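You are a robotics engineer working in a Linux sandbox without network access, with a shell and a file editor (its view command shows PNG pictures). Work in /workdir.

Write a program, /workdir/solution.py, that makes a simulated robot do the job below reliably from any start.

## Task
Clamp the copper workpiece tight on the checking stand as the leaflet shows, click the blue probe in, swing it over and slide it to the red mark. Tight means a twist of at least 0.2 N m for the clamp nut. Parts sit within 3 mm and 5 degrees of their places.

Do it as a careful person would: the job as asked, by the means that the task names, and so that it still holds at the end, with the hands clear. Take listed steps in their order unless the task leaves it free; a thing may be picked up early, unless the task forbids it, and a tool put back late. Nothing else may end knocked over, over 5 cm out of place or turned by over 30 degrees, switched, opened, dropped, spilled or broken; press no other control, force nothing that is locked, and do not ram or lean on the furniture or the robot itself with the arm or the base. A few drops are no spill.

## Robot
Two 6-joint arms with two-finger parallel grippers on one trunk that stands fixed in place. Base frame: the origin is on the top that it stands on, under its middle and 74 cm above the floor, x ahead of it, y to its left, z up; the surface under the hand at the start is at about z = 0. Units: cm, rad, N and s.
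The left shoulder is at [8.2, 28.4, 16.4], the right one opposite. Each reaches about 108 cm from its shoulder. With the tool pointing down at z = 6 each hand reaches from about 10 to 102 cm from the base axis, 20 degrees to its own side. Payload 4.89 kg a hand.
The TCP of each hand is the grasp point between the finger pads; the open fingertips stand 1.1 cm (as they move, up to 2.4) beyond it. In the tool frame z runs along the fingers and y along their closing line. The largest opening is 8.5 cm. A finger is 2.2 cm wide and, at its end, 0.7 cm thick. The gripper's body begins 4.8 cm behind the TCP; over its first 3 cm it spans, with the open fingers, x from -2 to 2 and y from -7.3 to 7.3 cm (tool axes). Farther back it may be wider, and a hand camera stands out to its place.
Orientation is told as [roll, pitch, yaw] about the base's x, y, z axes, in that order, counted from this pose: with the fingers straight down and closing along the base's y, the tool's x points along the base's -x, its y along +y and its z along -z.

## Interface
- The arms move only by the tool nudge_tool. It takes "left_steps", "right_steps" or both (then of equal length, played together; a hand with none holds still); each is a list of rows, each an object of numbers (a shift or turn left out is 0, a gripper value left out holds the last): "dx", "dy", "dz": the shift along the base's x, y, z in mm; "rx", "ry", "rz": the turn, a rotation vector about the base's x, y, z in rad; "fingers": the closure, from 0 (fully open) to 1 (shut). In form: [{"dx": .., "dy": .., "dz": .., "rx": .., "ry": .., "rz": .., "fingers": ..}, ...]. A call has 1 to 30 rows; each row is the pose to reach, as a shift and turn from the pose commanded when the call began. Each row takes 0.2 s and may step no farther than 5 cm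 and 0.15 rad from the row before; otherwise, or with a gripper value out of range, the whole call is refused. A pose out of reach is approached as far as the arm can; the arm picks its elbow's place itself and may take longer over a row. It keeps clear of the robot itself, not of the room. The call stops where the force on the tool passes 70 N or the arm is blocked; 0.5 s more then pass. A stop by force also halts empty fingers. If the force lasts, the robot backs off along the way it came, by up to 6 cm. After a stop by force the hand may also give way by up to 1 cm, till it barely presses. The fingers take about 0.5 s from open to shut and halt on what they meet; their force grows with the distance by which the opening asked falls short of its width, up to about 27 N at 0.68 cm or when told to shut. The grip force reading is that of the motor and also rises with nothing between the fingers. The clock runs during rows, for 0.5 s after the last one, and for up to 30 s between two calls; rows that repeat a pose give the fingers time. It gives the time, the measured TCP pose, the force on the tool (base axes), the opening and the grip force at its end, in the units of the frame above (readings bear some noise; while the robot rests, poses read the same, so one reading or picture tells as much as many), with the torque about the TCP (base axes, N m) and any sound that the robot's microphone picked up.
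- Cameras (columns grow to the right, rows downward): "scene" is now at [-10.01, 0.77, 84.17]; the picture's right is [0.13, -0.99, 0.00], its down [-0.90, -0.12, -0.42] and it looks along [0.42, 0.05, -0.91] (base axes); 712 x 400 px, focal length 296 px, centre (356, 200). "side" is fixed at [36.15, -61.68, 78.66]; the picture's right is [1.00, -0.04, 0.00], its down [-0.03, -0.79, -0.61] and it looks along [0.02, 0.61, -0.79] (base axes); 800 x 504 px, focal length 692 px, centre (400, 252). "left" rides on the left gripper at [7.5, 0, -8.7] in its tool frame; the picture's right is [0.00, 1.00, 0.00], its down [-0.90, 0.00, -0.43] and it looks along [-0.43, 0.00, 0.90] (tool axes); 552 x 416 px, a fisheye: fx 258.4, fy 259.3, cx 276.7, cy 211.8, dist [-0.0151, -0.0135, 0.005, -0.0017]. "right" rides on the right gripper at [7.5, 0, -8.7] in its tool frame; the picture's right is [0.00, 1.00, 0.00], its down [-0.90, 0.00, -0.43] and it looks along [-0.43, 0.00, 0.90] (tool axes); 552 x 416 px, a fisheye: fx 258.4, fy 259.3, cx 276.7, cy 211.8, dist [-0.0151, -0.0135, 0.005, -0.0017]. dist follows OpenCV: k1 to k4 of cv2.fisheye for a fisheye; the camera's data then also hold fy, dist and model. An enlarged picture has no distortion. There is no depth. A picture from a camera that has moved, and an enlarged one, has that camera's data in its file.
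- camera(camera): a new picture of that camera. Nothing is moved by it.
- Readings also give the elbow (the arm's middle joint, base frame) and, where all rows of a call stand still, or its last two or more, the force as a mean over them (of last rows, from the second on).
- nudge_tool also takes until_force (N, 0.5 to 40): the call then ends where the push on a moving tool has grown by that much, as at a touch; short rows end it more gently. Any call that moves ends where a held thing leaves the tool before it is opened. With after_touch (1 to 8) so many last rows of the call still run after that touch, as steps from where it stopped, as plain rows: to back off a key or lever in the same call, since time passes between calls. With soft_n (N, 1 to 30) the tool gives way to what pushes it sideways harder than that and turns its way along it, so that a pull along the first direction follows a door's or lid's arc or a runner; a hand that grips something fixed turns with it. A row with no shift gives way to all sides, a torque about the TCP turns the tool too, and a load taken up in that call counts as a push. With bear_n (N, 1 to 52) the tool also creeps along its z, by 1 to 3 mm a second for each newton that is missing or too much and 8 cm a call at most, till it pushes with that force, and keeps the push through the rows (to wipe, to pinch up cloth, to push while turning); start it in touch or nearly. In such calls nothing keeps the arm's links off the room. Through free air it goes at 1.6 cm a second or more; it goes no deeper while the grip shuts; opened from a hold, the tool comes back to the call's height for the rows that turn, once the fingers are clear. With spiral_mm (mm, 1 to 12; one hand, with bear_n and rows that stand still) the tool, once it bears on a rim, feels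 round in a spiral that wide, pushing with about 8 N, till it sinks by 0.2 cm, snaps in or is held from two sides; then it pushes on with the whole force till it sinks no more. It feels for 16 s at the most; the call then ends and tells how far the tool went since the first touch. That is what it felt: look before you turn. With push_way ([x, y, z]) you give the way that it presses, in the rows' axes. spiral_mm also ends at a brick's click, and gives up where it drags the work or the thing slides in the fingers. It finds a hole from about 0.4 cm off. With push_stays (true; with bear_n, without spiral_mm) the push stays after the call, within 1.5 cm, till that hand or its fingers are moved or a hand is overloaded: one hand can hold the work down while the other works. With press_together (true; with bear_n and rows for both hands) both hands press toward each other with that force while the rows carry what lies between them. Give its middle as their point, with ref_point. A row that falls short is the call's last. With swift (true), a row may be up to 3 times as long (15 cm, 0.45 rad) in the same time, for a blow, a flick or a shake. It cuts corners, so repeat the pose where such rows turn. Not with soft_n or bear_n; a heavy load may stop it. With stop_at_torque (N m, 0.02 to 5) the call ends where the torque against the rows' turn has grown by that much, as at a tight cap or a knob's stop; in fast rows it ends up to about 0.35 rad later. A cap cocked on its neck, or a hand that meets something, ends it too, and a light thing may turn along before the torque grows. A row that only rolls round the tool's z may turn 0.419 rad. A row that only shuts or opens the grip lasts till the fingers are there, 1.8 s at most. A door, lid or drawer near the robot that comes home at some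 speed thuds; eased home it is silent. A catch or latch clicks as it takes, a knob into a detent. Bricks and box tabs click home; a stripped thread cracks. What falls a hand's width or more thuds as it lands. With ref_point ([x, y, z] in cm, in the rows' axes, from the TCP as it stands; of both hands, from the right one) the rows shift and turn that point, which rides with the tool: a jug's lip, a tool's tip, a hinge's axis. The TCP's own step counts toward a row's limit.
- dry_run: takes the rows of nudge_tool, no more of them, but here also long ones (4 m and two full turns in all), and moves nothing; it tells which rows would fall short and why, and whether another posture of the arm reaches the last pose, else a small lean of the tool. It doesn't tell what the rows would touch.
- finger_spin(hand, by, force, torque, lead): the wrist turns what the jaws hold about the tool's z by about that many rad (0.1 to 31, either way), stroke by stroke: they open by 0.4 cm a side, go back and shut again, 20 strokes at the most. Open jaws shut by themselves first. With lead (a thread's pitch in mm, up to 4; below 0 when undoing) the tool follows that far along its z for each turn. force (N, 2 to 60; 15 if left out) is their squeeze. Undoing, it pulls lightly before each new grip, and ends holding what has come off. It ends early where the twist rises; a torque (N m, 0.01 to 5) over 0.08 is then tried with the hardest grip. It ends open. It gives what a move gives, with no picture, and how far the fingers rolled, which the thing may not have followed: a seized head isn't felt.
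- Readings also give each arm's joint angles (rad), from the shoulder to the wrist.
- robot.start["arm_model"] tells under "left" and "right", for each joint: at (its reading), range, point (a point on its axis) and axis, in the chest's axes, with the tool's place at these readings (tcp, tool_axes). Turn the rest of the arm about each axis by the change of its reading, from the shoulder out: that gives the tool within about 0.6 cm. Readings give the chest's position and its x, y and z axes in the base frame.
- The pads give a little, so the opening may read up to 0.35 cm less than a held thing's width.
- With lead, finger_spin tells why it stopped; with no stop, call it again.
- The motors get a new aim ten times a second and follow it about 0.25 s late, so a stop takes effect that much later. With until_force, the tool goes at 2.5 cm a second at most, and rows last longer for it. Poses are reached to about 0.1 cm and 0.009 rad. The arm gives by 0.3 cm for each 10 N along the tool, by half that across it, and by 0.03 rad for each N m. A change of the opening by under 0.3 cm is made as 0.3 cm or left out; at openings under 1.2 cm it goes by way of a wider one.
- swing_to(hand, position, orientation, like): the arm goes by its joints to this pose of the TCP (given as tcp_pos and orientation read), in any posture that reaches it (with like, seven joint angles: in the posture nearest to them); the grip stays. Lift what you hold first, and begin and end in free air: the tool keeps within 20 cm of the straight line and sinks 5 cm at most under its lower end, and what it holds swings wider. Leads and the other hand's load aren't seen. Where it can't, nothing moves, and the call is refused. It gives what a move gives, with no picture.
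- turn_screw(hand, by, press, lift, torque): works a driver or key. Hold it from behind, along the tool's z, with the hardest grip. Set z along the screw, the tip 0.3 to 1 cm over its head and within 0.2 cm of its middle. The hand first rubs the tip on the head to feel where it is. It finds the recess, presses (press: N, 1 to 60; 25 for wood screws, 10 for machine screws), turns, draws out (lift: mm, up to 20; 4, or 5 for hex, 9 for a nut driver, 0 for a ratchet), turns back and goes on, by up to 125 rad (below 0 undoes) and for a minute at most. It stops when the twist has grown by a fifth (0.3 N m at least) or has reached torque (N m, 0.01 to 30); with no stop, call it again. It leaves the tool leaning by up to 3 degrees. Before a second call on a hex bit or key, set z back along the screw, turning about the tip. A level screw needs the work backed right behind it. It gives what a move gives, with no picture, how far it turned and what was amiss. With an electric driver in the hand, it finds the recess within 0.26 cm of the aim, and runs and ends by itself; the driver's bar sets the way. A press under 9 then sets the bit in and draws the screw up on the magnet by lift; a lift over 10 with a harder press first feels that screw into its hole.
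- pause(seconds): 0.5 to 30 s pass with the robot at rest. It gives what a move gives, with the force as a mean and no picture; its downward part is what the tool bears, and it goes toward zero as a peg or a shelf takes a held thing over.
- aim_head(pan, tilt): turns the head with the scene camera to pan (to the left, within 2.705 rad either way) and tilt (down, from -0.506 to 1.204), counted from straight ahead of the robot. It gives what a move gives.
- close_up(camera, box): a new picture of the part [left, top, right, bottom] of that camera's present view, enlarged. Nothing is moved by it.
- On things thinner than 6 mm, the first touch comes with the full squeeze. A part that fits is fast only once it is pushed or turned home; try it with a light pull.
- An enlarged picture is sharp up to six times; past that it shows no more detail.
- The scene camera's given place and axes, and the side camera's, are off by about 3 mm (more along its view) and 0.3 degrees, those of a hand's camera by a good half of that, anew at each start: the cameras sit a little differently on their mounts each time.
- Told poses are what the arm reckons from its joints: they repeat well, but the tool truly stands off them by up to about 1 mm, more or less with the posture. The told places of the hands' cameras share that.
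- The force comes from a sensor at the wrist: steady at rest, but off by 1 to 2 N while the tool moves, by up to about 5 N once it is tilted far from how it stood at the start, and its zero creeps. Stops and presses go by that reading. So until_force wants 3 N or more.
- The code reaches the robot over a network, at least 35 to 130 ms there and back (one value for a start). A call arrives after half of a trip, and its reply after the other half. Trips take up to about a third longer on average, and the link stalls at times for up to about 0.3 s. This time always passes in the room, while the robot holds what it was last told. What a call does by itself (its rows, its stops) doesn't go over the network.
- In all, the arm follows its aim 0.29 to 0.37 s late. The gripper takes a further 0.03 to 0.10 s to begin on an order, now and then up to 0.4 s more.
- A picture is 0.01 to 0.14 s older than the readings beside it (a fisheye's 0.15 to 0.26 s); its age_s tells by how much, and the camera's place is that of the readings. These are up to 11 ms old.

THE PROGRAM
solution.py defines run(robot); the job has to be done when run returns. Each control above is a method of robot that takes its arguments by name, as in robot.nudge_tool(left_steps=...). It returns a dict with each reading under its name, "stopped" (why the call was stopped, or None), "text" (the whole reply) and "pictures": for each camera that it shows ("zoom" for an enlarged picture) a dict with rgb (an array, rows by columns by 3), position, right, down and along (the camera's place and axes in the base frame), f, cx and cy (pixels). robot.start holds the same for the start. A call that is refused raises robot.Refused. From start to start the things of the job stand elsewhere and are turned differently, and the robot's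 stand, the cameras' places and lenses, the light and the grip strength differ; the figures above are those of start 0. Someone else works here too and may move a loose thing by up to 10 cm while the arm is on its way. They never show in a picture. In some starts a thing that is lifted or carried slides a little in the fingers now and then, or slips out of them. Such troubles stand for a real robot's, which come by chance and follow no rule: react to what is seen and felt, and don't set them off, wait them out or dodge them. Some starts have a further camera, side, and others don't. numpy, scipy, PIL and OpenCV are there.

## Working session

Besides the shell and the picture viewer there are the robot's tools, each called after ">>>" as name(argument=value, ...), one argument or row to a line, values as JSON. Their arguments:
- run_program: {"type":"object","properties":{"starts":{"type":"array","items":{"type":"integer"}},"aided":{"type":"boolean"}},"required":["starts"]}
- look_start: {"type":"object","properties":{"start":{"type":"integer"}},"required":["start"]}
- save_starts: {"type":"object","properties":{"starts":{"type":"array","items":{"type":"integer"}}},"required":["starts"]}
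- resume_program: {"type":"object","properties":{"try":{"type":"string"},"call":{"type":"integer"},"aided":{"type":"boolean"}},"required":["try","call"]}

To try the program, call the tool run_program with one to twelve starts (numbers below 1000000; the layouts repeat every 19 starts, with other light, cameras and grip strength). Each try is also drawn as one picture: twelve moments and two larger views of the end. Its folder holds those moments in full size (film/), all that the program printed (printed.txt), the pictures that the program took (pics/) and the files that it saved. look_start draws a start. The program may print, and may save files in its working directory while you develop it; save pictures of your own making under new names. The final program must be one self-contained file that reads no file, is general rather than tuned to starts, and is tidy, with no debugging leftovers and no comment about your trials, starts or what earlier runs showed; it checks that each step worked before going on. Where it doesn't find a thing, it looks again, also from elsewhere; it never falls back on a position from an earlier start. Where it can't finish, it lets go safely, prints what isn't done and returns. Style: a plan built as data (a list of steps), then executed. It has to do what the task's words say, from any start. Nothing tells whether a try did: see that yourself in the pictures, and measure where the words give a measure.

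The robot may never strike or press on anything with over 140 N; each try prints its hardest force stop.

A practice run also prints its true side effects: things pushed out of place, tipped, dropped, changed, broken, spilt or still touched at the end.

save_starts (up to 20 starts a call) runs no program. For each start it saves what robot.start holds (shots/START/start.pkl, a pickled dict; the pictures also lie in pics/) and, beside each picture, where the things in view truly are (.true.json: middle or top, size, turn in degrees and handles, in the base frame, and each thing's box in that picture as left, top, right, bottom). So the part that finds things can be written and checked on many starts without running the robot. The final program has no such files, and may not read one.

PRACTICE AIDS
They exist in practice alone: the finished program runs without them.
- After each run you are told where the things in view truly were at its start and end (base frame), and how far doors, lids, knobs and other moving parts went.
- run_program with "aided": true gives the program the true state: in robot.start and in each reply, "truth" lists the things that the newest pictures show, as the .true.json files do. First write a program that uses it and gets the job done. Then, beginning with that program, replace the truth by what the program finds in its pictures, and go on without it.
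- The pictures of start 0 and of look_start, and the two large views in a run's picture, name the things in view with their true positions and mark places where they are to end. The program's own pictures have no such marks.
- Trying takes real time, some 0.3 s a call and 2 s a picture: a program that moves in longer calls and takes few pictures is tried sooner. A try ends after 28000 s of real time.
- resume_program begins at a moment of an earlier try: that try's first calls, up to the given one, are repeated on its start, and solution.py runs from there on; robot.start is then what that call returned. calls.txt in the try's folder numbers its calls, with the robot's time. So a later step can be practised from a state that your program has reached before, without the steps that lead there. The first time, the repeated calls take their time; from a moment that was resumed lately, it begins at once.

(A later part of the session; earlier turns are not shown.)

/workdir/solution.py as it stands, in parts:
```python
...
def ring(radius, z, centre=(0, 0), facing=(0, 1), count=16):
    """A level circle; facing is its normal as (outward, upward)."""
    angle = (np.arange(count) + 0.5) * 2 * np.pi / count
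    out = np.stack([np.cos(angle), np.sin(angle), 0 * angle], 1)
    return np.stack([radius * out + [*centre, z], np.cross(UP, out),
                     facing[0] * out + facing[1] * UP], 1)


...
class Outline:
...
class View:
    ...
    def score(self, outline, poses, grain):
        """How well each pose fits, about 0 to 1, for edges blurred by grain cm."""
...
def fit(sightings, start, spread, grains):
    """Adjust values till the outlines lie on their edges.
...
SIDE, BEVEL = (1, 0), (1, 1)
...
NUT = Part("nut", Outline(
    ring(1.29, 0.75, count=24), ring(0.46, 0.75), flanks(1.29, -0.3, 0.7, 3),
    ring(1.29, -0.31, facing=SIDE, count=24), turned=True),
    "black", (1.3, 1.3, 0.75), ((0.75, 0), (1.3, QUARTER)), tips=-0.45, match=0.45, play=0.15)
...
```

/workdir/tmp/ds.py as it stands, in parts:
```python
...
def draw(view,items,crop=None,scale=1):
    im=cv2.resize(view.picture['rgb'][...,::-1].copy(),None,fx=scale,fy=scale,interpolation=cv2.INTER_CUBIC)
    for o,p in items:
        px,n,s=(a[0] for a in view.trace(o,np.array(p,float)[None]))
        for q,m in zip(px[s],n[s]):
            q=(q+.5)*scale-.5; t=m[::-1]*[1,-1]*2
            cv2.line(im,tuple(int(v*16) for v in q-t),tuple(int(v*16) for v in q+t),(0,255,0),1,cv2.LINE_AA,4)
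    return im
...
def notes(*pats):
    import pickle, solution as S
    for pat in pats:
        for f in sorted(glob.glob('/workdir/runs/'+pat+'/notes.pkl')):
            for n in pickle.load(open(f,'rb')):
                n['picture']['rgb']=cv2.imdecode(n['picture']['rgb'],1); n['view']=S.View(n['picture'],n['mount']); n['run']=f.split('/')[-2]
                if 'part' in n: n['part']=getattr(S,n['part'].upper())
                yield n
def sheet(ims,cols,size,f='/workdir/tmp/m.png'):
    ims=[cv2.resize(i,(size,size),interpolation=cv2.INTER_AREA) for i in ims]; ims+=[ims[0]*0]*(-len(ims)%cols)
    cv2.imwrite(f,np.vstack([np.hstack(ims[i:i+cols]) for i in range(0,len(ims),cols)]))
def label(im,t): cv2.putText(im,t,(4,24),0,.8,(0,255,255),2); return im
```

```bash
cd /workdir; cat runs/036_start42/printed.txt | cut -c1-230 | head -130
```

```text
[26 37] gauge right [41.27 -5.05  0.   -0.    0.  ] [0.01 0.07 0.07] [-2.57  5.15  1.42] [0.88 0.86 0.91 0.85]
[46 67] gauge left [41.26 -5.03  0.   -0.    0.  ] [0.12 0.   0.2 ] [-1.39  0.01  0.23] [0.95 0.88 0.93 0.81]
[46 67] bearings [41.26 -5.03  0.   -0.    0.  ] [ 52.16 -14.31   0.    -0.11   0.  ] 80.2
Done: find the checking stand.
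[61 80] survey workpiece [(0.8, [12.3, 8.1, 0.8, 0.8, 0.0])] probe [(0.89, [27.2, -23.2, 6.6, 0.0, 0.0])] nut [(0.97, [21.0, 1.4, 0.8, 0.0, 0.0])] washer [(0.93, [44.5, 10.4, 2.1, 0.0, 0.0])] pin [(0.72, [26.1, -9.9, 1.5, 0.0, 0.0
[67 122] approach right [26.12 -9.85  4.28  0.    0.  ] room 2.15 cost 0.04 try 0
[69 123] examine pin 0.7 [26.11 -9.77  1.5   0.    0.  ] [-0.01  0.08  0.    0.    0.  ]
[77 138] gripped [26.1  -9.76  4.31 -0.    0.01] [-0.01  0.01  0.03 -0.    0.01] 0.99 [ 0.2 -0.1  0. ] [0.0, 25.7]
[80 141] hold pin [ 0.02 -0.   -2.81  0.   -0.01] firm 0.71 [ 0.05  0.01 -0.    0.    0.  ] slid 0.55 [ 1.92  0.02  0.17  0.   -0.12] 0.99
[83 145] approach right [ 32.95 -10.34   4.91  -0.     0.  ] room 0.76 cost 0.57 try 0
[85 146] hold pin [ 0.07  0.   -2.81  0.   -0.  ] firm 0.77 [-0.01  0.04 -0.    0.    0.  ] slid 0.72 [ 0.21  0.04 -0.36  0.    0.03] 0.99
[91 154] touch [ 0.05 -0.    1.13  0.    0.  ] [ 0.9 -0.1 -1. ] True
[92 157] press [ 0.02  0.01 -0.03  0.   -0.  ] [ 0.2 -1.6 11.5] False
[98 163] seated pin 0.64 [ 0.04 -0.   -0.02  0.    0.  ]
Done: put in the first pin.
[102 168] approach right [46.51 -5.03 22.    0.    0.  ] room 11.48 cost 0.02 try 0
[104 169] look round [41.26 -5.03  0.  ] [(0.53, [41.2, 7.7, 1.5, 0.0, 0.0])]
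[111 187] approach left [41.18  7.72  4.28  0.4   0.  ] room 1.2 cost 0.25 try 0
[113 188] examine pin 0.74 [41.12  7.76  1.5   0.    0.  ] [-0.06  0.03  0.    0.    0.  ]
[121 204] gripped [41.12  7.76  4.28  0.39 -0.  ] [ 0.    0.   -0.   -0.01 -0.  ] 0.99 [-0.1  0.   0.2] [25.6, 0.0]
[124 207] hold pin [-0.01 -0.   -2.78  0.    0.  ] firm 0.65 [ 0.08 -0.05 -0.    0.   -0.  ] slid 0.45 [-0.94  0.02  0.41  0.   -0.41] 0.99
[128 214] approach left [32.98 -0.65  4.88 -1.2   0.  ] room 0.74 cost 0.7 try 0
[130 215] hold pin [ 0.08 -0.   -2.78  0.   -0.  ] firm 0.52 [-0.01  0.04 -0.    0.    0.  ] slid 0.47 [ 1.28 -0.02  0.6   0.   -0.36] 0.99
[133 222] touch [ 0.   -0.02 -0.03 -0.    0.  ] [0.7 0.3 0. ] True
[134 225] press [ 0.05 -0.07 -0.07  0.01  0.  ] [-1.9  2.7 10.6] False
[141 232] seated pin 0.8 [ 0.03 -0.03 -0.07  0.    0.  ]
Done: put in the second pin.
[145 237] approach left [12.31  8.08  2.5  -2.36  0.  ] room 0.82 cost 0.75 try 0
[147 238] examine workpiece 0.9 [12.35  8.14  0.8   0.78  0.  ] [ 0.03  0.05  0.   -0.01  0.  ]
[155 254] gripped [12.31  8.09  2.5  -2.36 -0.01] [-0.04 -0.05  0.    0.   -0.01] 4.35 [-1.4  1.9  1.8] [25.6, 0.0]
[158 257] hold workpiece [-0.07 -0.   -1.7   3.14 -0.01] firm 0.82 [-0.02  0.04 -0.01  0.   -0.  ] slid 0.72 [ 0.13  0.   -0.18  0.    0.01] 4.35
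[163 272] approach left [33.01 -5.45  4.51  1.57 -0.01] room 0.77 cost 1.19 try 0
[165 273] hold workpiece [-0.09  0.   -1.71  3.14 -0.01] firm 0.88 [-0.01 -0.02  0.04  0.    0.  ] slid 0.89 [-0.03 -0.02  0.06  0.    0.  ] 4.35
[172 285] touch [ 0.02  0.03  0.05  0.   -0.  ] [-0.1 -0.3  0.3] True
[173 287] press [ 0.06 -0.02  0.03  0.   -0.  ] [-0.3  1.3 10.5] False
[179 293] seated workpiece 0.94 [-0.02  0.07 -0.11  0.    0.  ]
Done: lay the workpiece on the pins.
[183 300] approach left [44.52 10.37  4.26 -0.4   0.  ] room 1.16 cost 0.22 try 0
[185 301] examine washer 1.15 [44.57 10.48  2.1   0.    0.  ] [0.05 0.12 0.   0.   0.  ]
[193 315] gripped [44.53 10.49  4.32 -0.39  0.  ] [-0.04  0.01  0.06  0.01  0.  ] 2.59 [-0.1 -0.1  0.3] [25.9, 0.0]
[196 318] hold washer [ 0.04  0.   -2.22  0.    0.  ] firm 0.66 [ 0.04 -0.01 -0.02  0.    0.  ] slid 0.71 [ 0.19 -0.01 -0.24  0.   -0.02] 2.59
[199 323] approach left [32.99 -3.83  5.64 -1.4  -0.  ] room 0.42 cost 1.32 try 0
[201 324] hold washer [ 0.08 -0.   -2.24  0.    0.  ] firm 0.72 [ 0.04  0.02 -0.01  0.    0.  ] slid 0.74 [ 0.19  0.02 -0.22  0.   -0.03] 2.59
[207 334] touch [ 0.04 -0.05 -0.02 -0.   -0.  ] [-0.3 -0.4  0.8] True
[208 336] press [ 0.05 -0.04 -0.03 -0.   -0.01] [-1.  -2.4  5. ] False
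[213 341] seated washer 0.92 [0.08 0.07 0.02 0.   0.  ]
Done: put the washer on the stud.
[216 344] approach left [21.02  1.36  2.68 -1.4   0.  ] room 0.68 cost 0.71 try 0
[218 346] examine nut 0.99 [20.99  1.46  0.75  0.    0.  ] [-0.03  0.09  0.    0.    0.  ]
[226 360] gripped [21.02  1.45  2.65 -1.4   0.01] [ 0.03 -0.01 -0.03  0.    0.01] 2.59 [ 0.  -0.2  0.3] [26.0, 0.1]
[229 363] hold nut [-0.   -0.   -1.9   0.   -0.01] firm 0.47 [ 0.02  0.04 -0.02  0.    0.  ] slid 0.56 [-0.03  0.05  0.09  0.   -0.5 ] 2.59
[232 367] approach left [33.01 -3.9   6.95 -1.4   0.  ] room 1.58 cost 0.04 try 0
[234 368] hold nut [ 0.02  0.   -1.92  0.   -0.  ] firm 0.58 [-0.03  0.03 -0.02  0.    0.  ] slid 0.43 [-0.09  0.03  0.11  0.   -0.51] 2.59
[240 376] touch [ 0.   -0.01 -0.03  0.   -0.  ] [ 0.4 -0.7  0.5] True
[241 379] press [ 0.   -0.01 -0.03  0.    0.  ] [-0.2  0.2  2.8] False
[244 432] spin text ['fingers rolled: 12.008', 'strokes: 6']
[244 432] spin 0.0 [-0.02  0.02  0.39  0.58  0.01] [ 0.1  0.  -0.2]
[245 475] spin text ['fingers rolled: 12.008', 'strokes: 5']
[245 475] spin 0.0 [ 0.02  0.03  0.25 -2.   -0.  ] [-0.1 -0.1  0. ]
[246 537] spin text ['fingers rolled: 11.24', 'strokes: 6']
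[246 537] spin 0.0 [-0.04 -0.03 -0.   -0.7   0.  ] [ 0.1 -0.1  0.2]
[248 594] spin text ['fingers rolled: 12.008', 'strokes: 5']
[248 594] spin 0.0 [-0.03  0.06 -0.03 -0.1   0.01] [-0.2 -0.2  0.3]
[253 626] spin text ['fingers rolled: 2.391', 'strokes: 4', 'stopped: it turns too hard, or the strokes slip, at about 0.26 N m']
[253 626] spin 0.26 [ 0.01 -0.02  0.06  0.33  0.01] [-0.1  0.1  0.2]
[256 628] seated nut 0.89 [ 0.03  0.01 -0.06  0.    0.  ]
Done: screw the nut on.
[260 632] approach left [33.01 -3.92  6.15 -1.2   0.  ] room 0.93 cost 0.38 try 0
[266 658] spin text ['fingers rolled: 2.496', 'strokes: 3']
[271 683] spin text ['fingers rolled: 2.496', 'strokes: 3']
[276 706] spin text ['fingers rolled: 2.496', 'strokes: 2']
[281 723] spin text ['fingers rolled: 0.0', 'strokes: 2', 'stopped: the twist at the wrist rose to the torque asked for']
[281 723] tighten 0.26 [32.97 -3.93  6.05 -2.34 -0.01] [-0.1 -0.1  0.3]
Done: tighten the nut.
[291 739] approach right [ 27.2  -23.19  11.89   0.     0.  ] room 5.26 cost 0.01 try 0
[293 740] examine probe 0.97 [ 27.12 -23.     6.6    0.     0.  ] [-0.08  0.19  0.    0.    0.  ]
[301 755] gripped [ 27.15 -23.06  11.9   -0.     0.  ] [ 0.03 -0.06  0.01 -0.    0.  ] 2.27 [ 0.5 -0.1  1.9] [0.1, 25.8]
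[304 758] hold probe [-0.03  0.   -5.3   0.    0.  ] firm 0.68 [0.02 0.   0.03 0.   0.  ] slid 0.52 [ 1.81  0.02 -1.27  0.   -0.08] 2.27
[307 763] approach right [ 39.61 -16.67  15.07  -0.    -0.  ] room 3.98 cost 0.01 try 0
[309 764] hold probe [-0.01  0.   -5.27  0.    0.  ] firm 0.67 [-0.03  0.03  0.02  0.   -0.  ] slid 0.42 [ 1.74  0.04 -1.26  0.   -0.08] 2.27
[311 766] swing arm 0.92 [0.02 0.   0.   1.4  0.  ] 79.97
[311 766] slide 0.68 [0.02 0.01 0.   0.   0.  ]
[318 781] touch [ 0.05  0.02  0.14 -0.    0.  ] [-0.3 -0.7  1.5] True
[319 783] press [ 0.03  0.03  0.13 -0.    0.  ] [ 0.3 -1.2  6.1] False
[322 788] HEARD nudge_tool ['heard: snap']
[322 788] click [ 0.07  0.01  0.04 -0.   -0.  ] [-2.1 -1.6 21.4]
[329 795] seated probe 1.0 [ 0.04 -0.06  0.03  0.    0.  ]
Done: put the probe in its socket.
Done: see that the probe has clicked in.
[334 801] swing arm 0.89 [0.01 0.04 0.   1.39 0.  ] 79.75
[343 823] swung [ 0.07  0.54 -0.01 -0.06  0.01] [ 0.5 -4.4  1.2] True
[349 828] swing arm 0.86 [ 0.01 -0.01  0.   -0.    0.  ] -0.06
Done: swing the probe over.
[354 836] swing arm 0.77 [ 0.  0.  0. -0.  0.] -0.01
[354 836] mark 9.97 7.25
[362 852] slid [-0.43  0.03  0.    0.01  0.01] [ 3.6 -0.8  0.6]
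[365 856] swing arm 0.85 [-0.01 -0.02  0.    0.    0.  ] 0.04
[365 856] mark 10.03 9.81
[371 867] slid [-0.5  -0.04  0.02  0.    0.  ] [ 3.3 -0.2  0.1]
[374 871] swing arm 0.81 [-0.03  0.02  0.    0.    0.  ] 0.06
[374 871] mark 10.01 9.94
[380 882] slid [-0.55  0.03 -0.04  0.    0.  ] [ 3.5  0.9 -0.4]
[383 886] swing arm 0.85 [-0.01  0.01  0.    0.    0.  ] 0.08
[383 886] mark 10.04 9.95
[389 897] slid [-0.71  0.01  0.   -0.    0.  ] [ 3.3 -0.4  0.3]
[392 901] swing arm 0.89 [0.01 0.02 0.   0.   0.  ] 0.08
[392 901] mark 9.97 10.16
[399 912] slid [ 0.34 -0.   -0.06 -0.    0.  ] [-2.1  0.8  0.5]
[402 916] swing arm 0.88 [-0. -0.  0.  0.  0.] 0.09
[402 916] mark 9.98 10.13
Setback while trying to slide the probe to the red mark: the pointer does not stay at the red mark.
[410 925] swing arm 0.86 [ 0.01 -0.03  0.    0.    0.  ] 0.07
[410 925] mark 10.0 10.15
[417 937] slid [ 0.36 -0.03 -0.01 -0.    0.  ] [-1.3  0.   0.5]
[420 940] swing arm 0.88 [-0.02  0.01  0.    0.    0.  ] 0.11
[420 940] mark 10.0 10.15
[427 952] slid [ 0.45  0.02 -0.04 -0.    0.  ] [-3.  -0.5  0.6]
[430 956] swing arm 0.87 [-0.01 -0.    0.    0.    0.  ] 0.08
[430 956] mark 9.99 10.07
[436 967] slid [ 0.55  0.03 -0.03 -0.    0.  ] [-2.3  0.4  1.7]
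[439 971] swing arm 0.85 [-0.  0.  0.  0.  0.] 0.1
[439 971] mark 10.02 9.97
Done: slide the probe to the red mark.
Done: clear the hands.
The job is done.
```

View /workdir/runs/036_start42/film.png

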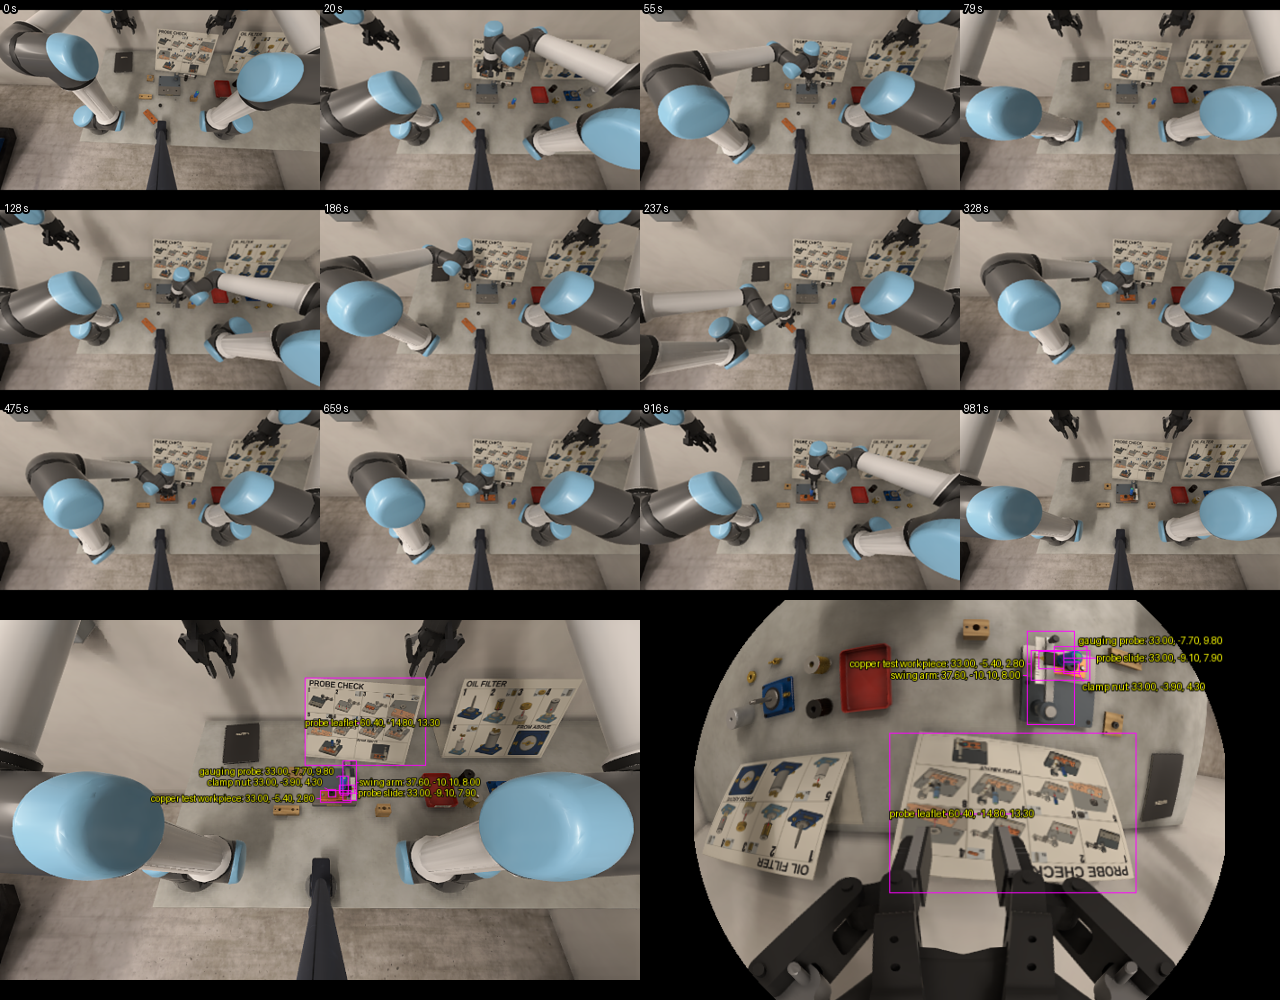

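```bash
cd /workdir; cat runs/036_start44/printed.txt | cut -c1-230 | head -95
```

```text
[26 34] gauge right [ 36.15 -10.02   0.     0.     0.  ] [-0.12 -0.05  0.49] [0.27 1.75 1.19] [0.75 0.69 0.81 0.78]
[46 64] gauge left [ 36.19 -10.01   0.    -0.     0.  ] [0.06 0.04 0.42] [ 2.05 -0.34  0.41] [0.84 0.82 0.8  0.72]
[46 64] bearings [ 36.19 -10.01   0.    -0.     0.  ] [ 46.04 -12.69   0.     0.02   0.  ] 80.08
Done: find the checking stand.
[61 76] survey workpiece [(0.8, [26.2, 23.1, 0.8, -1.4, 0.0])] probe [(0.84, [22.0, -28.1, 6.6, 0.0, 0.0])] nut [(0.87, [32.3, 3.0, 0.8, 0.0, 0.0])] washer [(0.98, [39.5, 5.4, 2.1, 0.0, 0.0])] pin [(0.55, [41.4, 12.1, 1.5, 0.0, 0.
[67 113] approach left [41.36 12.13  4.28  0.    0.  ] room 2.15 cost 0.02 try 0
[69 114] examine pin 0.5 [41.28 12.28  1.5   0.    0.  ] [-0.08  0.15  0.    0.    0.  ]
[77 129] gripped [41.28 12.29  4.27 -0.01 -0.  ] [ 0.    0.01 -0.01 -0.01 -0.  ] 1.01 [-0.5  0.   0.1] [28.9, 0.0]
[80 132] hold pin [-0.01 -0.   -2.77  0.    0.  ] firm 0.79 [ 0.05 -0.04 -0.    0.   -0.  ] slid 0.64 [ 0.76 -0.05 -0.73  0.    0.35] 1.01
[83 137] approach left [ 27.88 -15.29   4.87  -0.    -0.  ] room 0.73 cost 0.7 try 0
[85 138] hold pin [ 0.04 -0.   -2.77  0.    0.  ] firm 0.73 [-0.04 -0.05 -0.01  0.   -0.  ] slid 0.42 [ 1.63 -0.05 -0.    0.   -0.39] 1.01
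[91 147] touch [-0.03  0.    0.11  0.    0.  ] [-0.5 -0.4  0.7] True
[92 150] press [-0.02 -0.01  0.08  0.   -0.  ] [ 0.   0.2 13.7] False
[98 155] seated pin 0.8 [ 0.05 -0.04 -0.02  0.    0.  ]
Done: put in the first pin.
[106 170] approach right [ 20.99 -12.07   2.77  -0.48  -0.4 ] room 0.51 cost 1.48 try 0
[108 170] examine pin 0.94 [ 22.04 -12.62   0.5   -0.48   1.57] [ 0.05 -0.03  0.   -3.14  0.  ]
[116 186] gripped [ 21.01 -12.15   2.77  -0.48  -0.4 ] [-0.03 -0.05 -0.   -0.    0.  ] 1.01 [-1.3  0.3  0.4] [0.2, 29.4]
[119 189] hold pin [ 0.16  0.   -2.53  0.   -1.17] firm 0.77 [ 0.05 -0.05 -0.01  0.    0.01] slid 0.75 [ 0.4  -0.04 -0.54  0.   -0.04] 1.01
[123 198] approach right [17.17 -8.07  2.99  1.03  1.17] room 1.38 cost 0.11 try 0
[125 199] hold pin [ 0.21 -0.   -2.54  0.   -1.17] firm 0.74 [-0.19 -0.02 -0.02  0.    0.  ] slid 0.8 [ 0.34  0.01 -0.81  0.   -0.08] 1.01
[131 206] touch [ 0.03  0.04  0.11  0.01 -0.  ] [-0.1  0.   1.8] True
[132 209] press [0.03 0.04 0.09 0.01 0.  ] [ 0.2 -0.1  5.3] False
[133 210] set down [16.03 -9.96  1.67  1.03 -0.  ] [-2.7 -3.  -2. ]
[138 216] approach right [16.03 -9.96  4.28  1.03  0.  ] room 2.15 cost 0.0 try 0
[140 217] examine pin 0.69 [16.   -9.89  1.5   0.    0.  ] [-0.03  0.06  0.   -1.03  0.  ]
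[148 232] gripped [16.   -9.87  4.29  1.04 -0.  ] [-0.    0.02  0.01  0.01 -0.  ] 1.01 [-0.7 -0.1 -0.1] [0.1, 28.8]
[151 235] hold pin [-0.03 -0.   -2.79  0.    0.  ] firm 0.72 [-0.02  0.05 -0.    0.    0.  ] slid 0.54 [ 0.81  0.02 -0.94  0.    0.37] 1.01
[154 238] approach right [27.91 -5.69  4.89  1.2  -0.01] room 0.74 cost 0.64 try 0
[156 240] hold pin [-0.05  0.   -2.79  0.    0.01] firm 0.74 [-0.02  0.07 -0.    0.   -0.  ] slid 0.45 [ 1.33  0.12  0.64  0.   -0.32] 1.01
[162 249] touch [ 0.05  0.01 -0.02  0.    0.  ] [ 0.1 -0.2  0.9] True
[163 251] press [ 0.09  0.01 -0.04  0.    0.01] [-1.8 -2.2 12.3] False
[169 256] seated pin 0.79 [0.01 0.01 0.05 0.   0.  ]
Done: put in the second pin.
[177 270] approach left [26.2  23.08  2.5  -1.38  0.  ] room 0.82 cost 0.69 try 0
[179 271] examine workpiece 0.71 [26.17 23.09  0.8  -1.39  0.  ] [-0.03  0.02  0.   -0.    0.  ]
[187 286] gripped [26.09 23.11  2.54 -1.39  0.  ] [-0.08  0.02  0.04 -0.    0.  ] 4.39 [-0.6  0.3  0.1] [28.4, 0.1]
[190 289] hold workpiece [ 0.03  0.   -1.74  0.    0.  ] firm 0.69 [ 0.07 -0.08 -0.04  0.    0.01] slid 0.63 [ 0.11 -0.07 -0.15  0.   -0.  ] 4.39
[193 294] approach left [ 27.94 -10.38   4.57  -1.57  -0.01] room 0.85 cost 0.5 try 0
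[195 295] hold workpiece [ 0.1  -0.   -1.78  0.    0.01] firm 0.68 [ 0.03 -0.03 -0.02  0.    0.  ] slid 0.67 [-0.05 -0.03 -0.07  0.   -0.02] 4.39
[198 300] touch [ 0.01 -0.01  2.13  0.    0.  ] [-0.2  0.4  0.7] True
[199 302] press [ 0.07 -0.08 -0.08  0.   -0.  ] [ 0.2 -0.5 11.1] False
[206 309] seated workpiece 0.8 [-0.02  0.06 -0.05  0.    0.  ]
Done: lay the workpiece on the pins.
[210 314] approach left [39.52  5.39  4.26 -0.6   0.  ] room 1.16 cost 0.22 try 0
[212 315] examine washer 1.07 [39.44  5.5   2.1   0.    0.  ] [-0.08  0.1   0.    0.    0.  ]
[220 328] gripped [39.38  5.52  4.26 -0.6  -0.  ] [-0.06  0.02  0.    0.01 -0.  ] 2.59 [0.2 0.1 0.2] [29.0, 0.1]
[223 331] hold washer [ 0.06  0.   -2.16  0.    0.  ] firm 0.69 [ 0.02 -0.03 -0.    0.   -0.  ] slid 0.73 [ 0.22 -0.06 -0.27  0.   -0.07] 2.59
[226 336] approach left [27.92 -8.81  5.56 -1.4   0.  ] room 0.34 cost 1.48 try 0
[228 337] hold washer [ 0.09 -0.   -2.16  0.   -0.  ] firm 0.61 [ 0.1  -0.07 -0.01  0.    0.  ] slid 0.76 [ 0.19 -0.08 -0.11  0.    0.02] 2.59
[234 346] touch [ 0.06 -0.03  0.01  0.   -0.  ] [-0.1 -0.1  1.1] True
[235 348] press [ 0.06 -0.03  0.    0.   -0.  ] [-0.8  1.3  6. ] False
[240 352] seated washer 0.97 [-0.03  0.09  0.19  0.    0.  ]
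Done: put the washer on the stud.
[243 356] approach left [32.28  3.03  2.68 -1.4   0.  ] room 0.68 cost 0.73 try 0
[245 356] examine nut 0.84 [32.26  3.11  0.75  0.    0.  ] [-0.03  0.08  0.    0.    0.  ]
[253 370] gripped [32.24  3.1   2.69 -1.4   0.01] [-0.02 -0.01  0.01 -0.    0.01] 2.59 [-0.1 -0.3  0.7] [28.7, 0.1]
[254 372] STOP nudge_tool stopped in row 6 (left hand): the held thing left the tool; the commanded pose is now the measured one
Setback while trying to screw the nut on: the nut has slipped in the fingers.
[274 388] survey probe [(0.85, [22.0, -28.1, 6.6, 0.0, 0.0])] nut [(0.76, [27.9, 2.5, 0.8, 0.0, 0.0])]
[280 402] approach left [37.48  3.13 22.    0.    0.  ] room 15.84 cost 0.04 try 0
[282 403] look round [32.23  3.13  0.  ] [(0.76, [27.9, 2.5, 0.8, 0.0, 0.0])]
[286 409] approach left [27.86  2.49  2.68 -0.8   0.  ] room 0.68 cost 0.8 try 0
[288 410] examine nut 0.72 [27.88  2.59  0.75  0.    0.  ] [0.02 0.1  0.   0.   0.  ]
[293 421] gripped [27.85  2.6   2.65 -0.8   0.  ] [-0.03  0.01 -0.03 -0.    0.  ] 0.0 [0.2 0.  0. ] [21.2, 0.0]
Setback while trying to screw the nut on: the fingers did not get round the nut.
[312 437] survey probe [(0.86, [22.0, -28.1, 6.6, 0.0, 0.0])] nut [(0.69, [29.9, 10.2, 0.8, 0.0, 0.0])]
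[318 450] approach left [33.13  2.59 22.    0.    0.  ] room 16.12 cost 0.05 try 0
[320 451] look round [27.88  2.59  0.  ] [(0.72, [30.0, 10.2, 0.8, 0.0, 0.0]), (0.51, [40.7, -3.1, 1.3, -0.4, 1.6])]
[324 457] approach left [29.98 10.2   2.68  0.    0.  ] room 0.68 cost 0.71 try 0
[326 458] examine nut 0.72 [29.94 10.28  0.75  0.    0.  ] [-0.04  0.07  0.    0.    0.  ]
[334 472] gripped [29.92 10.28  2.65  0.   -0.01] [-0.02  0.   -0.03  0.   -0.01] 2.59 [-0.4 -0.4  0. ] [28.6, 0.1]
[335 474] STOP nudge_tool stopped in row 6 (left hand): the held thing left the tool; the commanded pose is now the measured one
Setback while trying to screw the nut on: the nut has slipped in the fingers.
[354 488] survey probe [(0.84, [22.0, -28.1, 6.6, 0.0, 0.0])] nut [(0.85, [29.5, 8.3, 0.8, 0.0, 0.0])]
[360 500] approach left [35.17 10.31 22.    0.    0.  ] room 17.9 cost 0.03 try 0
[362 501] look round [29.92 10.31  0.  ] [(0.85, [29.5, 8.3, 0.8, 0.0, 0.0]), (0.45, [39.0, 5.5, 2.4, 0.0, 0.0])]
[366 506] approach left [29.52  8.3   2.68  0.    0.  ] room 0.68 cost 0.72 try 0
[368 507] examine nut 0.87 [29.49  8.37  0.75  0.    0.  ] [-0.03  0.07  0.    0.    0.  ]
[373 518] gripped [29.49  8.44  2.67 -0.01 -0.  ] [ 0.    0.07 -0.01 -0.01 -0.  ] 2.59 [0.3 0.  0.9] [29.0, 0.0]
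[376 521] hold nut [-0.   -0.   -1.92  0.    0.  ] firm 0.62 [-0.   -0.05 -0.02  0.    0.  ] slid 0.68 [ 0.06 -0.05 -0.12  0.    0.04] 2.59
[379 526] approach left [27.94 -8.89  6.97 -1.   -0.  ] room 1.6 cost 0.1 try 0
[381 527] hold nut [-0.01 -0.   -1.94  0.    0.  ] firm 0.66 [ 0.06 -0.05 -0.02  0.    0.  ] slid 0.42 [ 0.06 -0.03  0.04  0.   -0.51] 2.59
[387 535] touch [ 0.1  -0.   -0.02  0.    0.  ] [-0.2  1.   0.8] True
[388 537] press [ 0.1  -0.   -0.03  0.    0.  ] [1.8 2.  5.4] False
[390 579] spin text ['fingers rolled: 12.008', 'strokes: 5']
[390 579] spin 0.0 [ 0.09 -0.06  0.38 -2.57  0.01] [ 0.  -0.2 -0.1]
[391 629] spin text ['fingers rolled: 12.008', 'strokes: 5']
[391 629] spin 0.0 [ 0.1  -0.1   0.2  -2.01 -0.  ] [-0.3  0.6  0.1]
[392 689] spin text ['fingers rolled: 11.292', 'strokes: 6']
[392 689] spin 0.0 [ 0.13 -0.   -0.05 -0.74  0.01] [0.1 0.2 0.4]
[397 720] spin text ['fingers rolled: 2.217', 'strokes: 4', 'stopped: it turns too hard, or the strokes slip, at about 0.34 N m']
[397 720] spin 0.34 [ 0.06  0.01  0.17 -0.13  0.01] [-0.3  0.3  0. ]
[400 723] seated nut 0.92 [-0.01  0.    0.    0.    0.  ]
Done: screw the nut on.
```

```bash
cd /workdir; cat tmp/ds.py; ls runs/036_start44; sed -n 250,300p runs/036_start44/calls.txt | cut -c1-200
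```

```text
import glob,json,cv2,numpy as np
def load(f):
    j=json.load(open(f[:-4]+'.json')); p={k:(np.array(v) if isinstance(v,list) else v) for k,v in j.items()}
    p['rgb']=cv2.imread(f)[...,::-1].copy(); p['file']=f; return p
def dataset():
    for d in sorted(glob.glob('/workdir/runs/02[67]_start*')):
        P=[load(f) for f in sorted(glob.glob(d+'/pics/*zoom.png'))]
        T=json.load(open(d+'/truth.json'))
        w=[t for t in T if t['name']=='clamp washer'][0]['centre']
        stand=np.array([w[0]-11.5,w[1]-16.0,0,0,0])
        hand=P[7:]
        cal=[i for i in range(len(hand)) if hand[i]['position'][2]>34]
        yield dict(dir=d,n=int(d.split('start')[1]),truth=T,stand=stand,over=P[0],tiles=P[1:7],
           cal={'left':hand[cal[0]:cal[0]+4],'right':hand[cal[1]:cal[1]+4]},
           parts={'left':hand[cal[0]+4:cal[1]],'right':hand[cal[1]+5:]},swing=hand[cal[1]+4])
def draw(view,items,crop=None,scale=1):
    im=cv2.resize(view.picture['rgb'][...,::-1].copy(),None,fx=scale,fy=scale,interpolation=cv2.INTER_CUBIC)
    for o,p in items:
        px,n,s=(a[0] for a in view.trace(o,np.array(p,float)[None]))
        for q,m in zip(px[s],n[s]):
            q=(q+.5)*scale-.5; t=m[::-1]*[1,-1]*2
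            cv2.line(im,tuple(int(v*16) for v in q-t),tuple(int(v*16) for v in q+t),(0,255,0),1,cv2.LINE_AA,4)
    return im
def rect(view,pose,x0,x1,y0,y1,z,res=.02,gridstep=1):
    import solution as S
    ys=np.arange(y1,y0,-res); xs=np.arange(x1,x0,-res)
    L=np.stack(np.broadcast_arrays(xs[:,None],ys[None],z),-1)
    im=view.sample(view.rgb,view.project(S.point_on(pose,L)))[...,::-1].clip(0,255).astype(np.uint8).copy()
    for x in np.arange(np.ceil(x0),x1,gridstep):
        r=int(round((x1-x)/res)); im[r:r+1,::6]=(0,255,255); cv2.putText(im,'%g'%x,(0,r),0,.4,(0,255,255))
    for y in np.arange(np.ceil(y0),y1,gridstep):
        c=int(round((y1-y)/res)); im[::6,c:c+1]=(0,255,255); cv2.putText(im,'%g'%y,(c,12),0,.4,(0,255,255))
    return im
def notes(*pats):
    import pickle, solution as S
    for pat in pats:
        for f in sorted(glob.glob('/workdir/runs/'+pat+'/notes.pkl')):
            for n in pickle.load(open(f,'rb')):
                n['picture']['rgb']=cv2.imdecode(n['picture']['rgb'],1); n['view']=S.View(n['picture'],n['mount']); n['run']=f.split('/')[-2]
                if 'part' in n: n['part']=getattr(S,n['part'].upper())
                yield n
def sheet(ims,cols,size,f='/workdir/tmp/m.png'):
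    ims=[cv2.resize(i,(size,size),interpolation=cv2.INTER_AREA) for i in ims]; ims+=[ims[0]*0]*(-len(ims)%cols)
    cv2.imwrite(f,np.vstack([np.hstack(ims[i:i+cols]) for i in range(0,len(ims),cols)]))
def label(im,t): cv2.putText(im,t,(4,24),0,.8,(0,255,255),2); return im
calls.txt
film
film.png
notes.pkl
pics
printed.txt
solution.py
250 366.7 s nudge_tool
251 368.2 s nudge_tool
252 369.3 s nudge_tool
253 370.3 s pause
254 372.1 s nudge_tool
255 373.2 s pause
256 373.2 s close_up
257 374.3 s pause
258 375.8 s nudge_tool
259 376.8 s pause
260 376.9 s dry_run
261 381.6 s nudge_tool
262 382.6 s nudge_tool
263 382.7 s dry_run
264 385.8 s nudge_tool
265 386.8 s aim_head
266 387.9 s pause
267 387.9 s camera
268 388.0 s close_up
269 388.0 s close_up
270 388.1 s close_up
271 388.1 s close_up
272 388.2 s close_up
273 388.2 s close_up
274 388.3 s close_up
275 393.1 s dry_run
276 396.2 s nudge_tool
277 397.7 s nudge_tool
278 397.8 s dry_run
279 397.8 s dry_run
280 401.7 s nudge_tool
281 402.7 s pause
282 402.8 s close_up
283 405.5 s nudge_tool
284 405.8 s dry_run
285 405.8 s dry_run
286 409.3 s nudge_tool
287 410.4 s pause
288 410.4 s close_up
289 412.5 s nudge_tool
290 417.2 s nudge_tool
291 418.7 s nudge_tool
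292 420.0 s nudge_tool
293 421.0 s pause
294 422.1 s nudge_tool
295 423.6 s nudge_tool
296 424.6 s pause
297 426.1 s nudge_tool
298 427.2 s pause
299 427.2 s dry_run
300 431.5 s nudge_tool
```

```bash
cd /workdir; cat > tmp/t1.py <<'E'
import sys; sys.path[:0]=['.','tmp']
from ds import *
import solution as S
ims=[]
for n in notes('036_start44'):
    if n.get('part') is S.NUT or n['kind']=='nut':
        t=[(t['centre'],t.get('yaw_deg',t.get('turn')),{k:v for k,v in t.items() if k not in('name','centre','box')}) for t in n['truth'] if t['name']=='clamp nut']
        print(n['call'],n['kind'],t)
        ims.append(label(n['picture']['rgb'][...,::-1].copy(),'%d %s'%(n['call'],n['kind'])))
sheet(ims,4,380)
E
python tmp/t1.py
```

```text
245 examine [([32.3, 3.1, 0.8], None, {'size': [2.6, 2.6, 1.5], 'yaw': 31.0, 'tilt': 0, 'foot_top_z': [0.0, 1.5]})]
282 round [([28.0, 2.6, 0.8], None, {'size': [2.6, 2.6, 1.5], 'yaw': 168.0, 'tilt': 180, 'foot_top_z': [0.0, 1.5]})]
288 examine [([28.0, 2.6, 0.8], None, {'size': [2.6, 2.6, 1.5], 'yaw': 168.0, 'tilt': 180, 'foot_top_z': [0.0, 1.5]})]
320 round [([30.0, 10.3, 0.8], None, {'size': [2.6, 2.6, 1.5], 'yaw': 165.0, 'tilt': 180, 'foot_top_z': [0.0, 1.5]})]
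326 examine [([30.0, 10.3, 0.8], None, {'size': [2.6, 2.6, 1.5], 'yaw': 165.0, 'tilt': 180, 'foot_top_z': [0.0, 1.5]})]
362 round [([29.5, 8.4, 0.8], None, {'size': [2.6, 2.6, 1.5], 'yaw': 158.0, 'tilt': 0, 'foot_top_z': [0.0, 1.5]})]
368 examine [([29.5, 8.4, 0.8], None, {'size': [2.6, 2.6, 1.5], 'yaw': 158.0, 'tilt': 0, 'foot_top_z': [0.0, 1.5]})]
376 hold [([29.5, 8.4, 4.2], None, {'size': [2.6, 2.6, 1.5], 'yaw': 158.0, 'tilt': 1, 'foot_top_z': [3.5, 5.0]})]
381 hold [([28.0, -8.9, 7.1], None, {'size': [2.6, 2.6, 1.5], 'yaw': 101.0, 'tilt': 1, 'foot_top_z': [6.3, 7.9]})]
400 seated [([28.0, -8.9, 4.3], None, {'size': [2.6, 2.6, 1.5], 'yaw': -40.0, 'tilt': 0, 'foot_top_z': [3.6, 5.1]})]
428 nut [([28.0, -8.9, 4.3], None, {'size': [2.6, 2.6, 1.5], 'yaw': -61.0, 'tilt': 0, 'foot_top_z': [3.6, 5.1]})]
```

View /workdir/tmp/m.png

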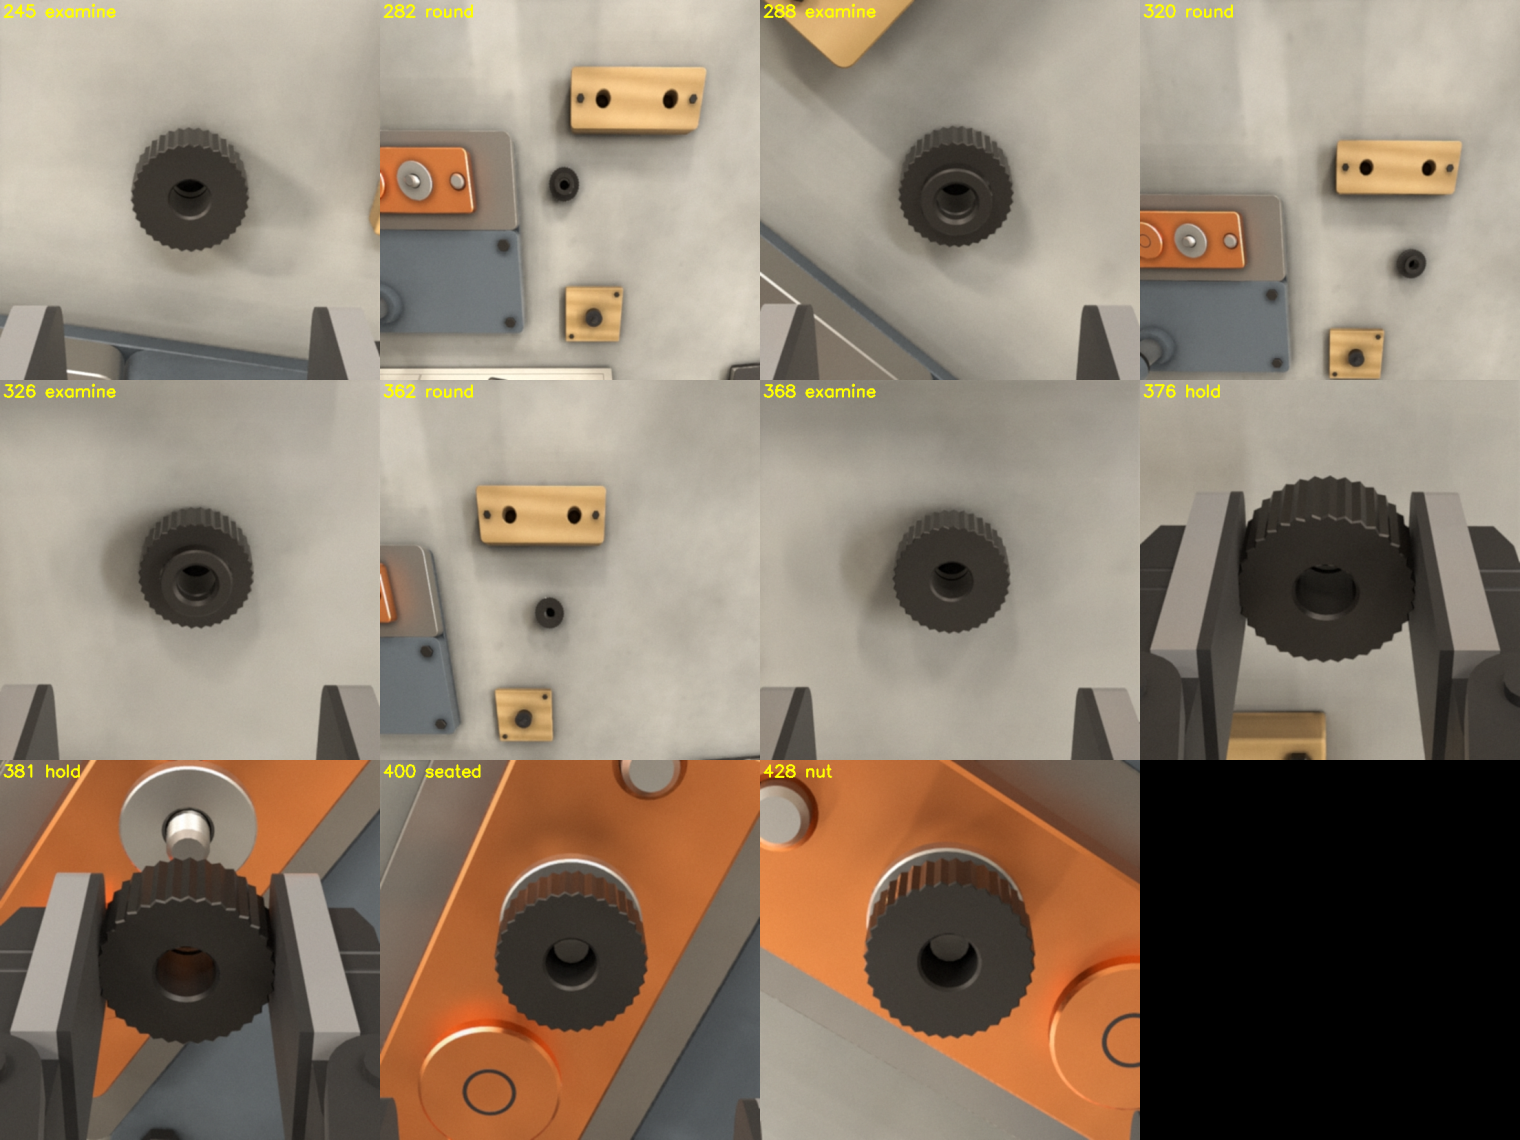

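```bash
cd /workdir; cat tmp/t_hold.py; cat tmp/t_lie.py; cat tmp/ed.py; cat tmp/exp.sh
```

```text
import sys; sys.path[:0]=['/workdir','/workdir/tmp']
from solution import *; from ds import *
ims=[]
for n in notes(*sys.argv[1:]):
    if n['kind']!='hold': continue
    v=n['view']; p=n['part']
    loc=fit(lambda u:[(v,p.outline,carried(n['hand'],u))],n['local'],[.1,.05,.02,0,.005],(.08,.05,.03))
    ims.append(label(draw(v,[(p.outline,carried(n['hand'],loc))]),'%s %d'%(n['run'][4:],n['call'])))
sheet(ims[1::2],4,440)
import sys; sys.path[:0]=['/workdir','/workdir/tmp']
from solution import *
import pickle
class R: start=pickle.load(open('/workdir/shots/0/start.pkl','rb'))
H=Hand(R,'right',[])
for part in (PIN,NUT,PROBE):
  pose=pose_of((22,-10,part.rests[-1][0]),0.3,QUARTER)
  for g in part.grips(pose,0):
    if abs(g[3]-.3)>3.2: continue
    w=2*part.half[1]+1.4
    hold=Hold.between(g,part,pose); out=[gaps(H.balls(shifted(g,.25*UP)[None],w),[TABLE]).min()]
    for z,pitch in part.rests:
        T=hold.hand_poses(pose_of((22,-10,z+.3),0,pitch)); r=gaps(H.balls(shifted(T,.25*UP),w),[TABLE])[:,0]
        out.append((round(r.max(),2),int((r>.2).sum()),round(T[0,4],2),carried(T[0],hold.local)[[2,4]]))
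    print(part.name,g[2:],hold.local,*out)
def sub(f, old, new):
    f='/workdir/src/'+f
    s=open(f).read(); assert s.count(old)==1, (f, old, s.count(old)); open(f,'w').write(s.replace(old,new))
def between(f, start, end, new):
    f='/workdir/src/'+f
    s=open(f).read(); assert s.count(start)==1,(f,start,s.count(start)); a=s.index(start); b=s.index(end,a+1) if end else len(s)
    open(f,'w').write(s[:a]+new+s[b:])
# usage: sh tmp/exp.sh file.py  -> solution.py = dev build + experiment overriding run()
cd /workdir; cat src/*.py "$1" > solution.py; python3 -c "import solution"
```

```bash
cd /workdir; cat > tmp/t1.py <<'E'
import sys; sys.path[:0]=['.','tmp']
from ds import *
from solution import *
N=[n for n in notes('036_start44') if n.get('part') is NUT]
DOWN=(0,-1)
def mk(v):
    return Outline(ring(1.29,v[0],facing=DOWN,count=24),ring(v[1],-0.75,facing=DOWN,count=24),ring(v[2],-0.75,facing=DOWN),ring(1.29,0.75,facing=SIDE,count=24),turned=True)
ims=[]
for n in N:
    if n['call'] in (288,326):
        v=n['view']; p=n['pose'].copy(); p[4]=np.pi
        r=fit(lambda u:[(v,mk(u[5:]),u[:5])],[*p,-.3,.83,.46],[.2,.2,0,0,0,.1,.1,.05],(.08,.05,.03,.02))
        print(r, v.score(mk(r[5:]),r[:5],.04))
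        ims.append(draw(v,[(mk(r[5:]),r[:5])],scale=2))
sheet(ims,2,700)
E
python tmp/t1.py
```

```text
[27.94  2.54  0.75  0.    3.14 -0.35  0.8   0.44] [0.86]
[30.02 10.28  0.75  0.    3.14 -0.32  0.81  0.43] [0.84]
```

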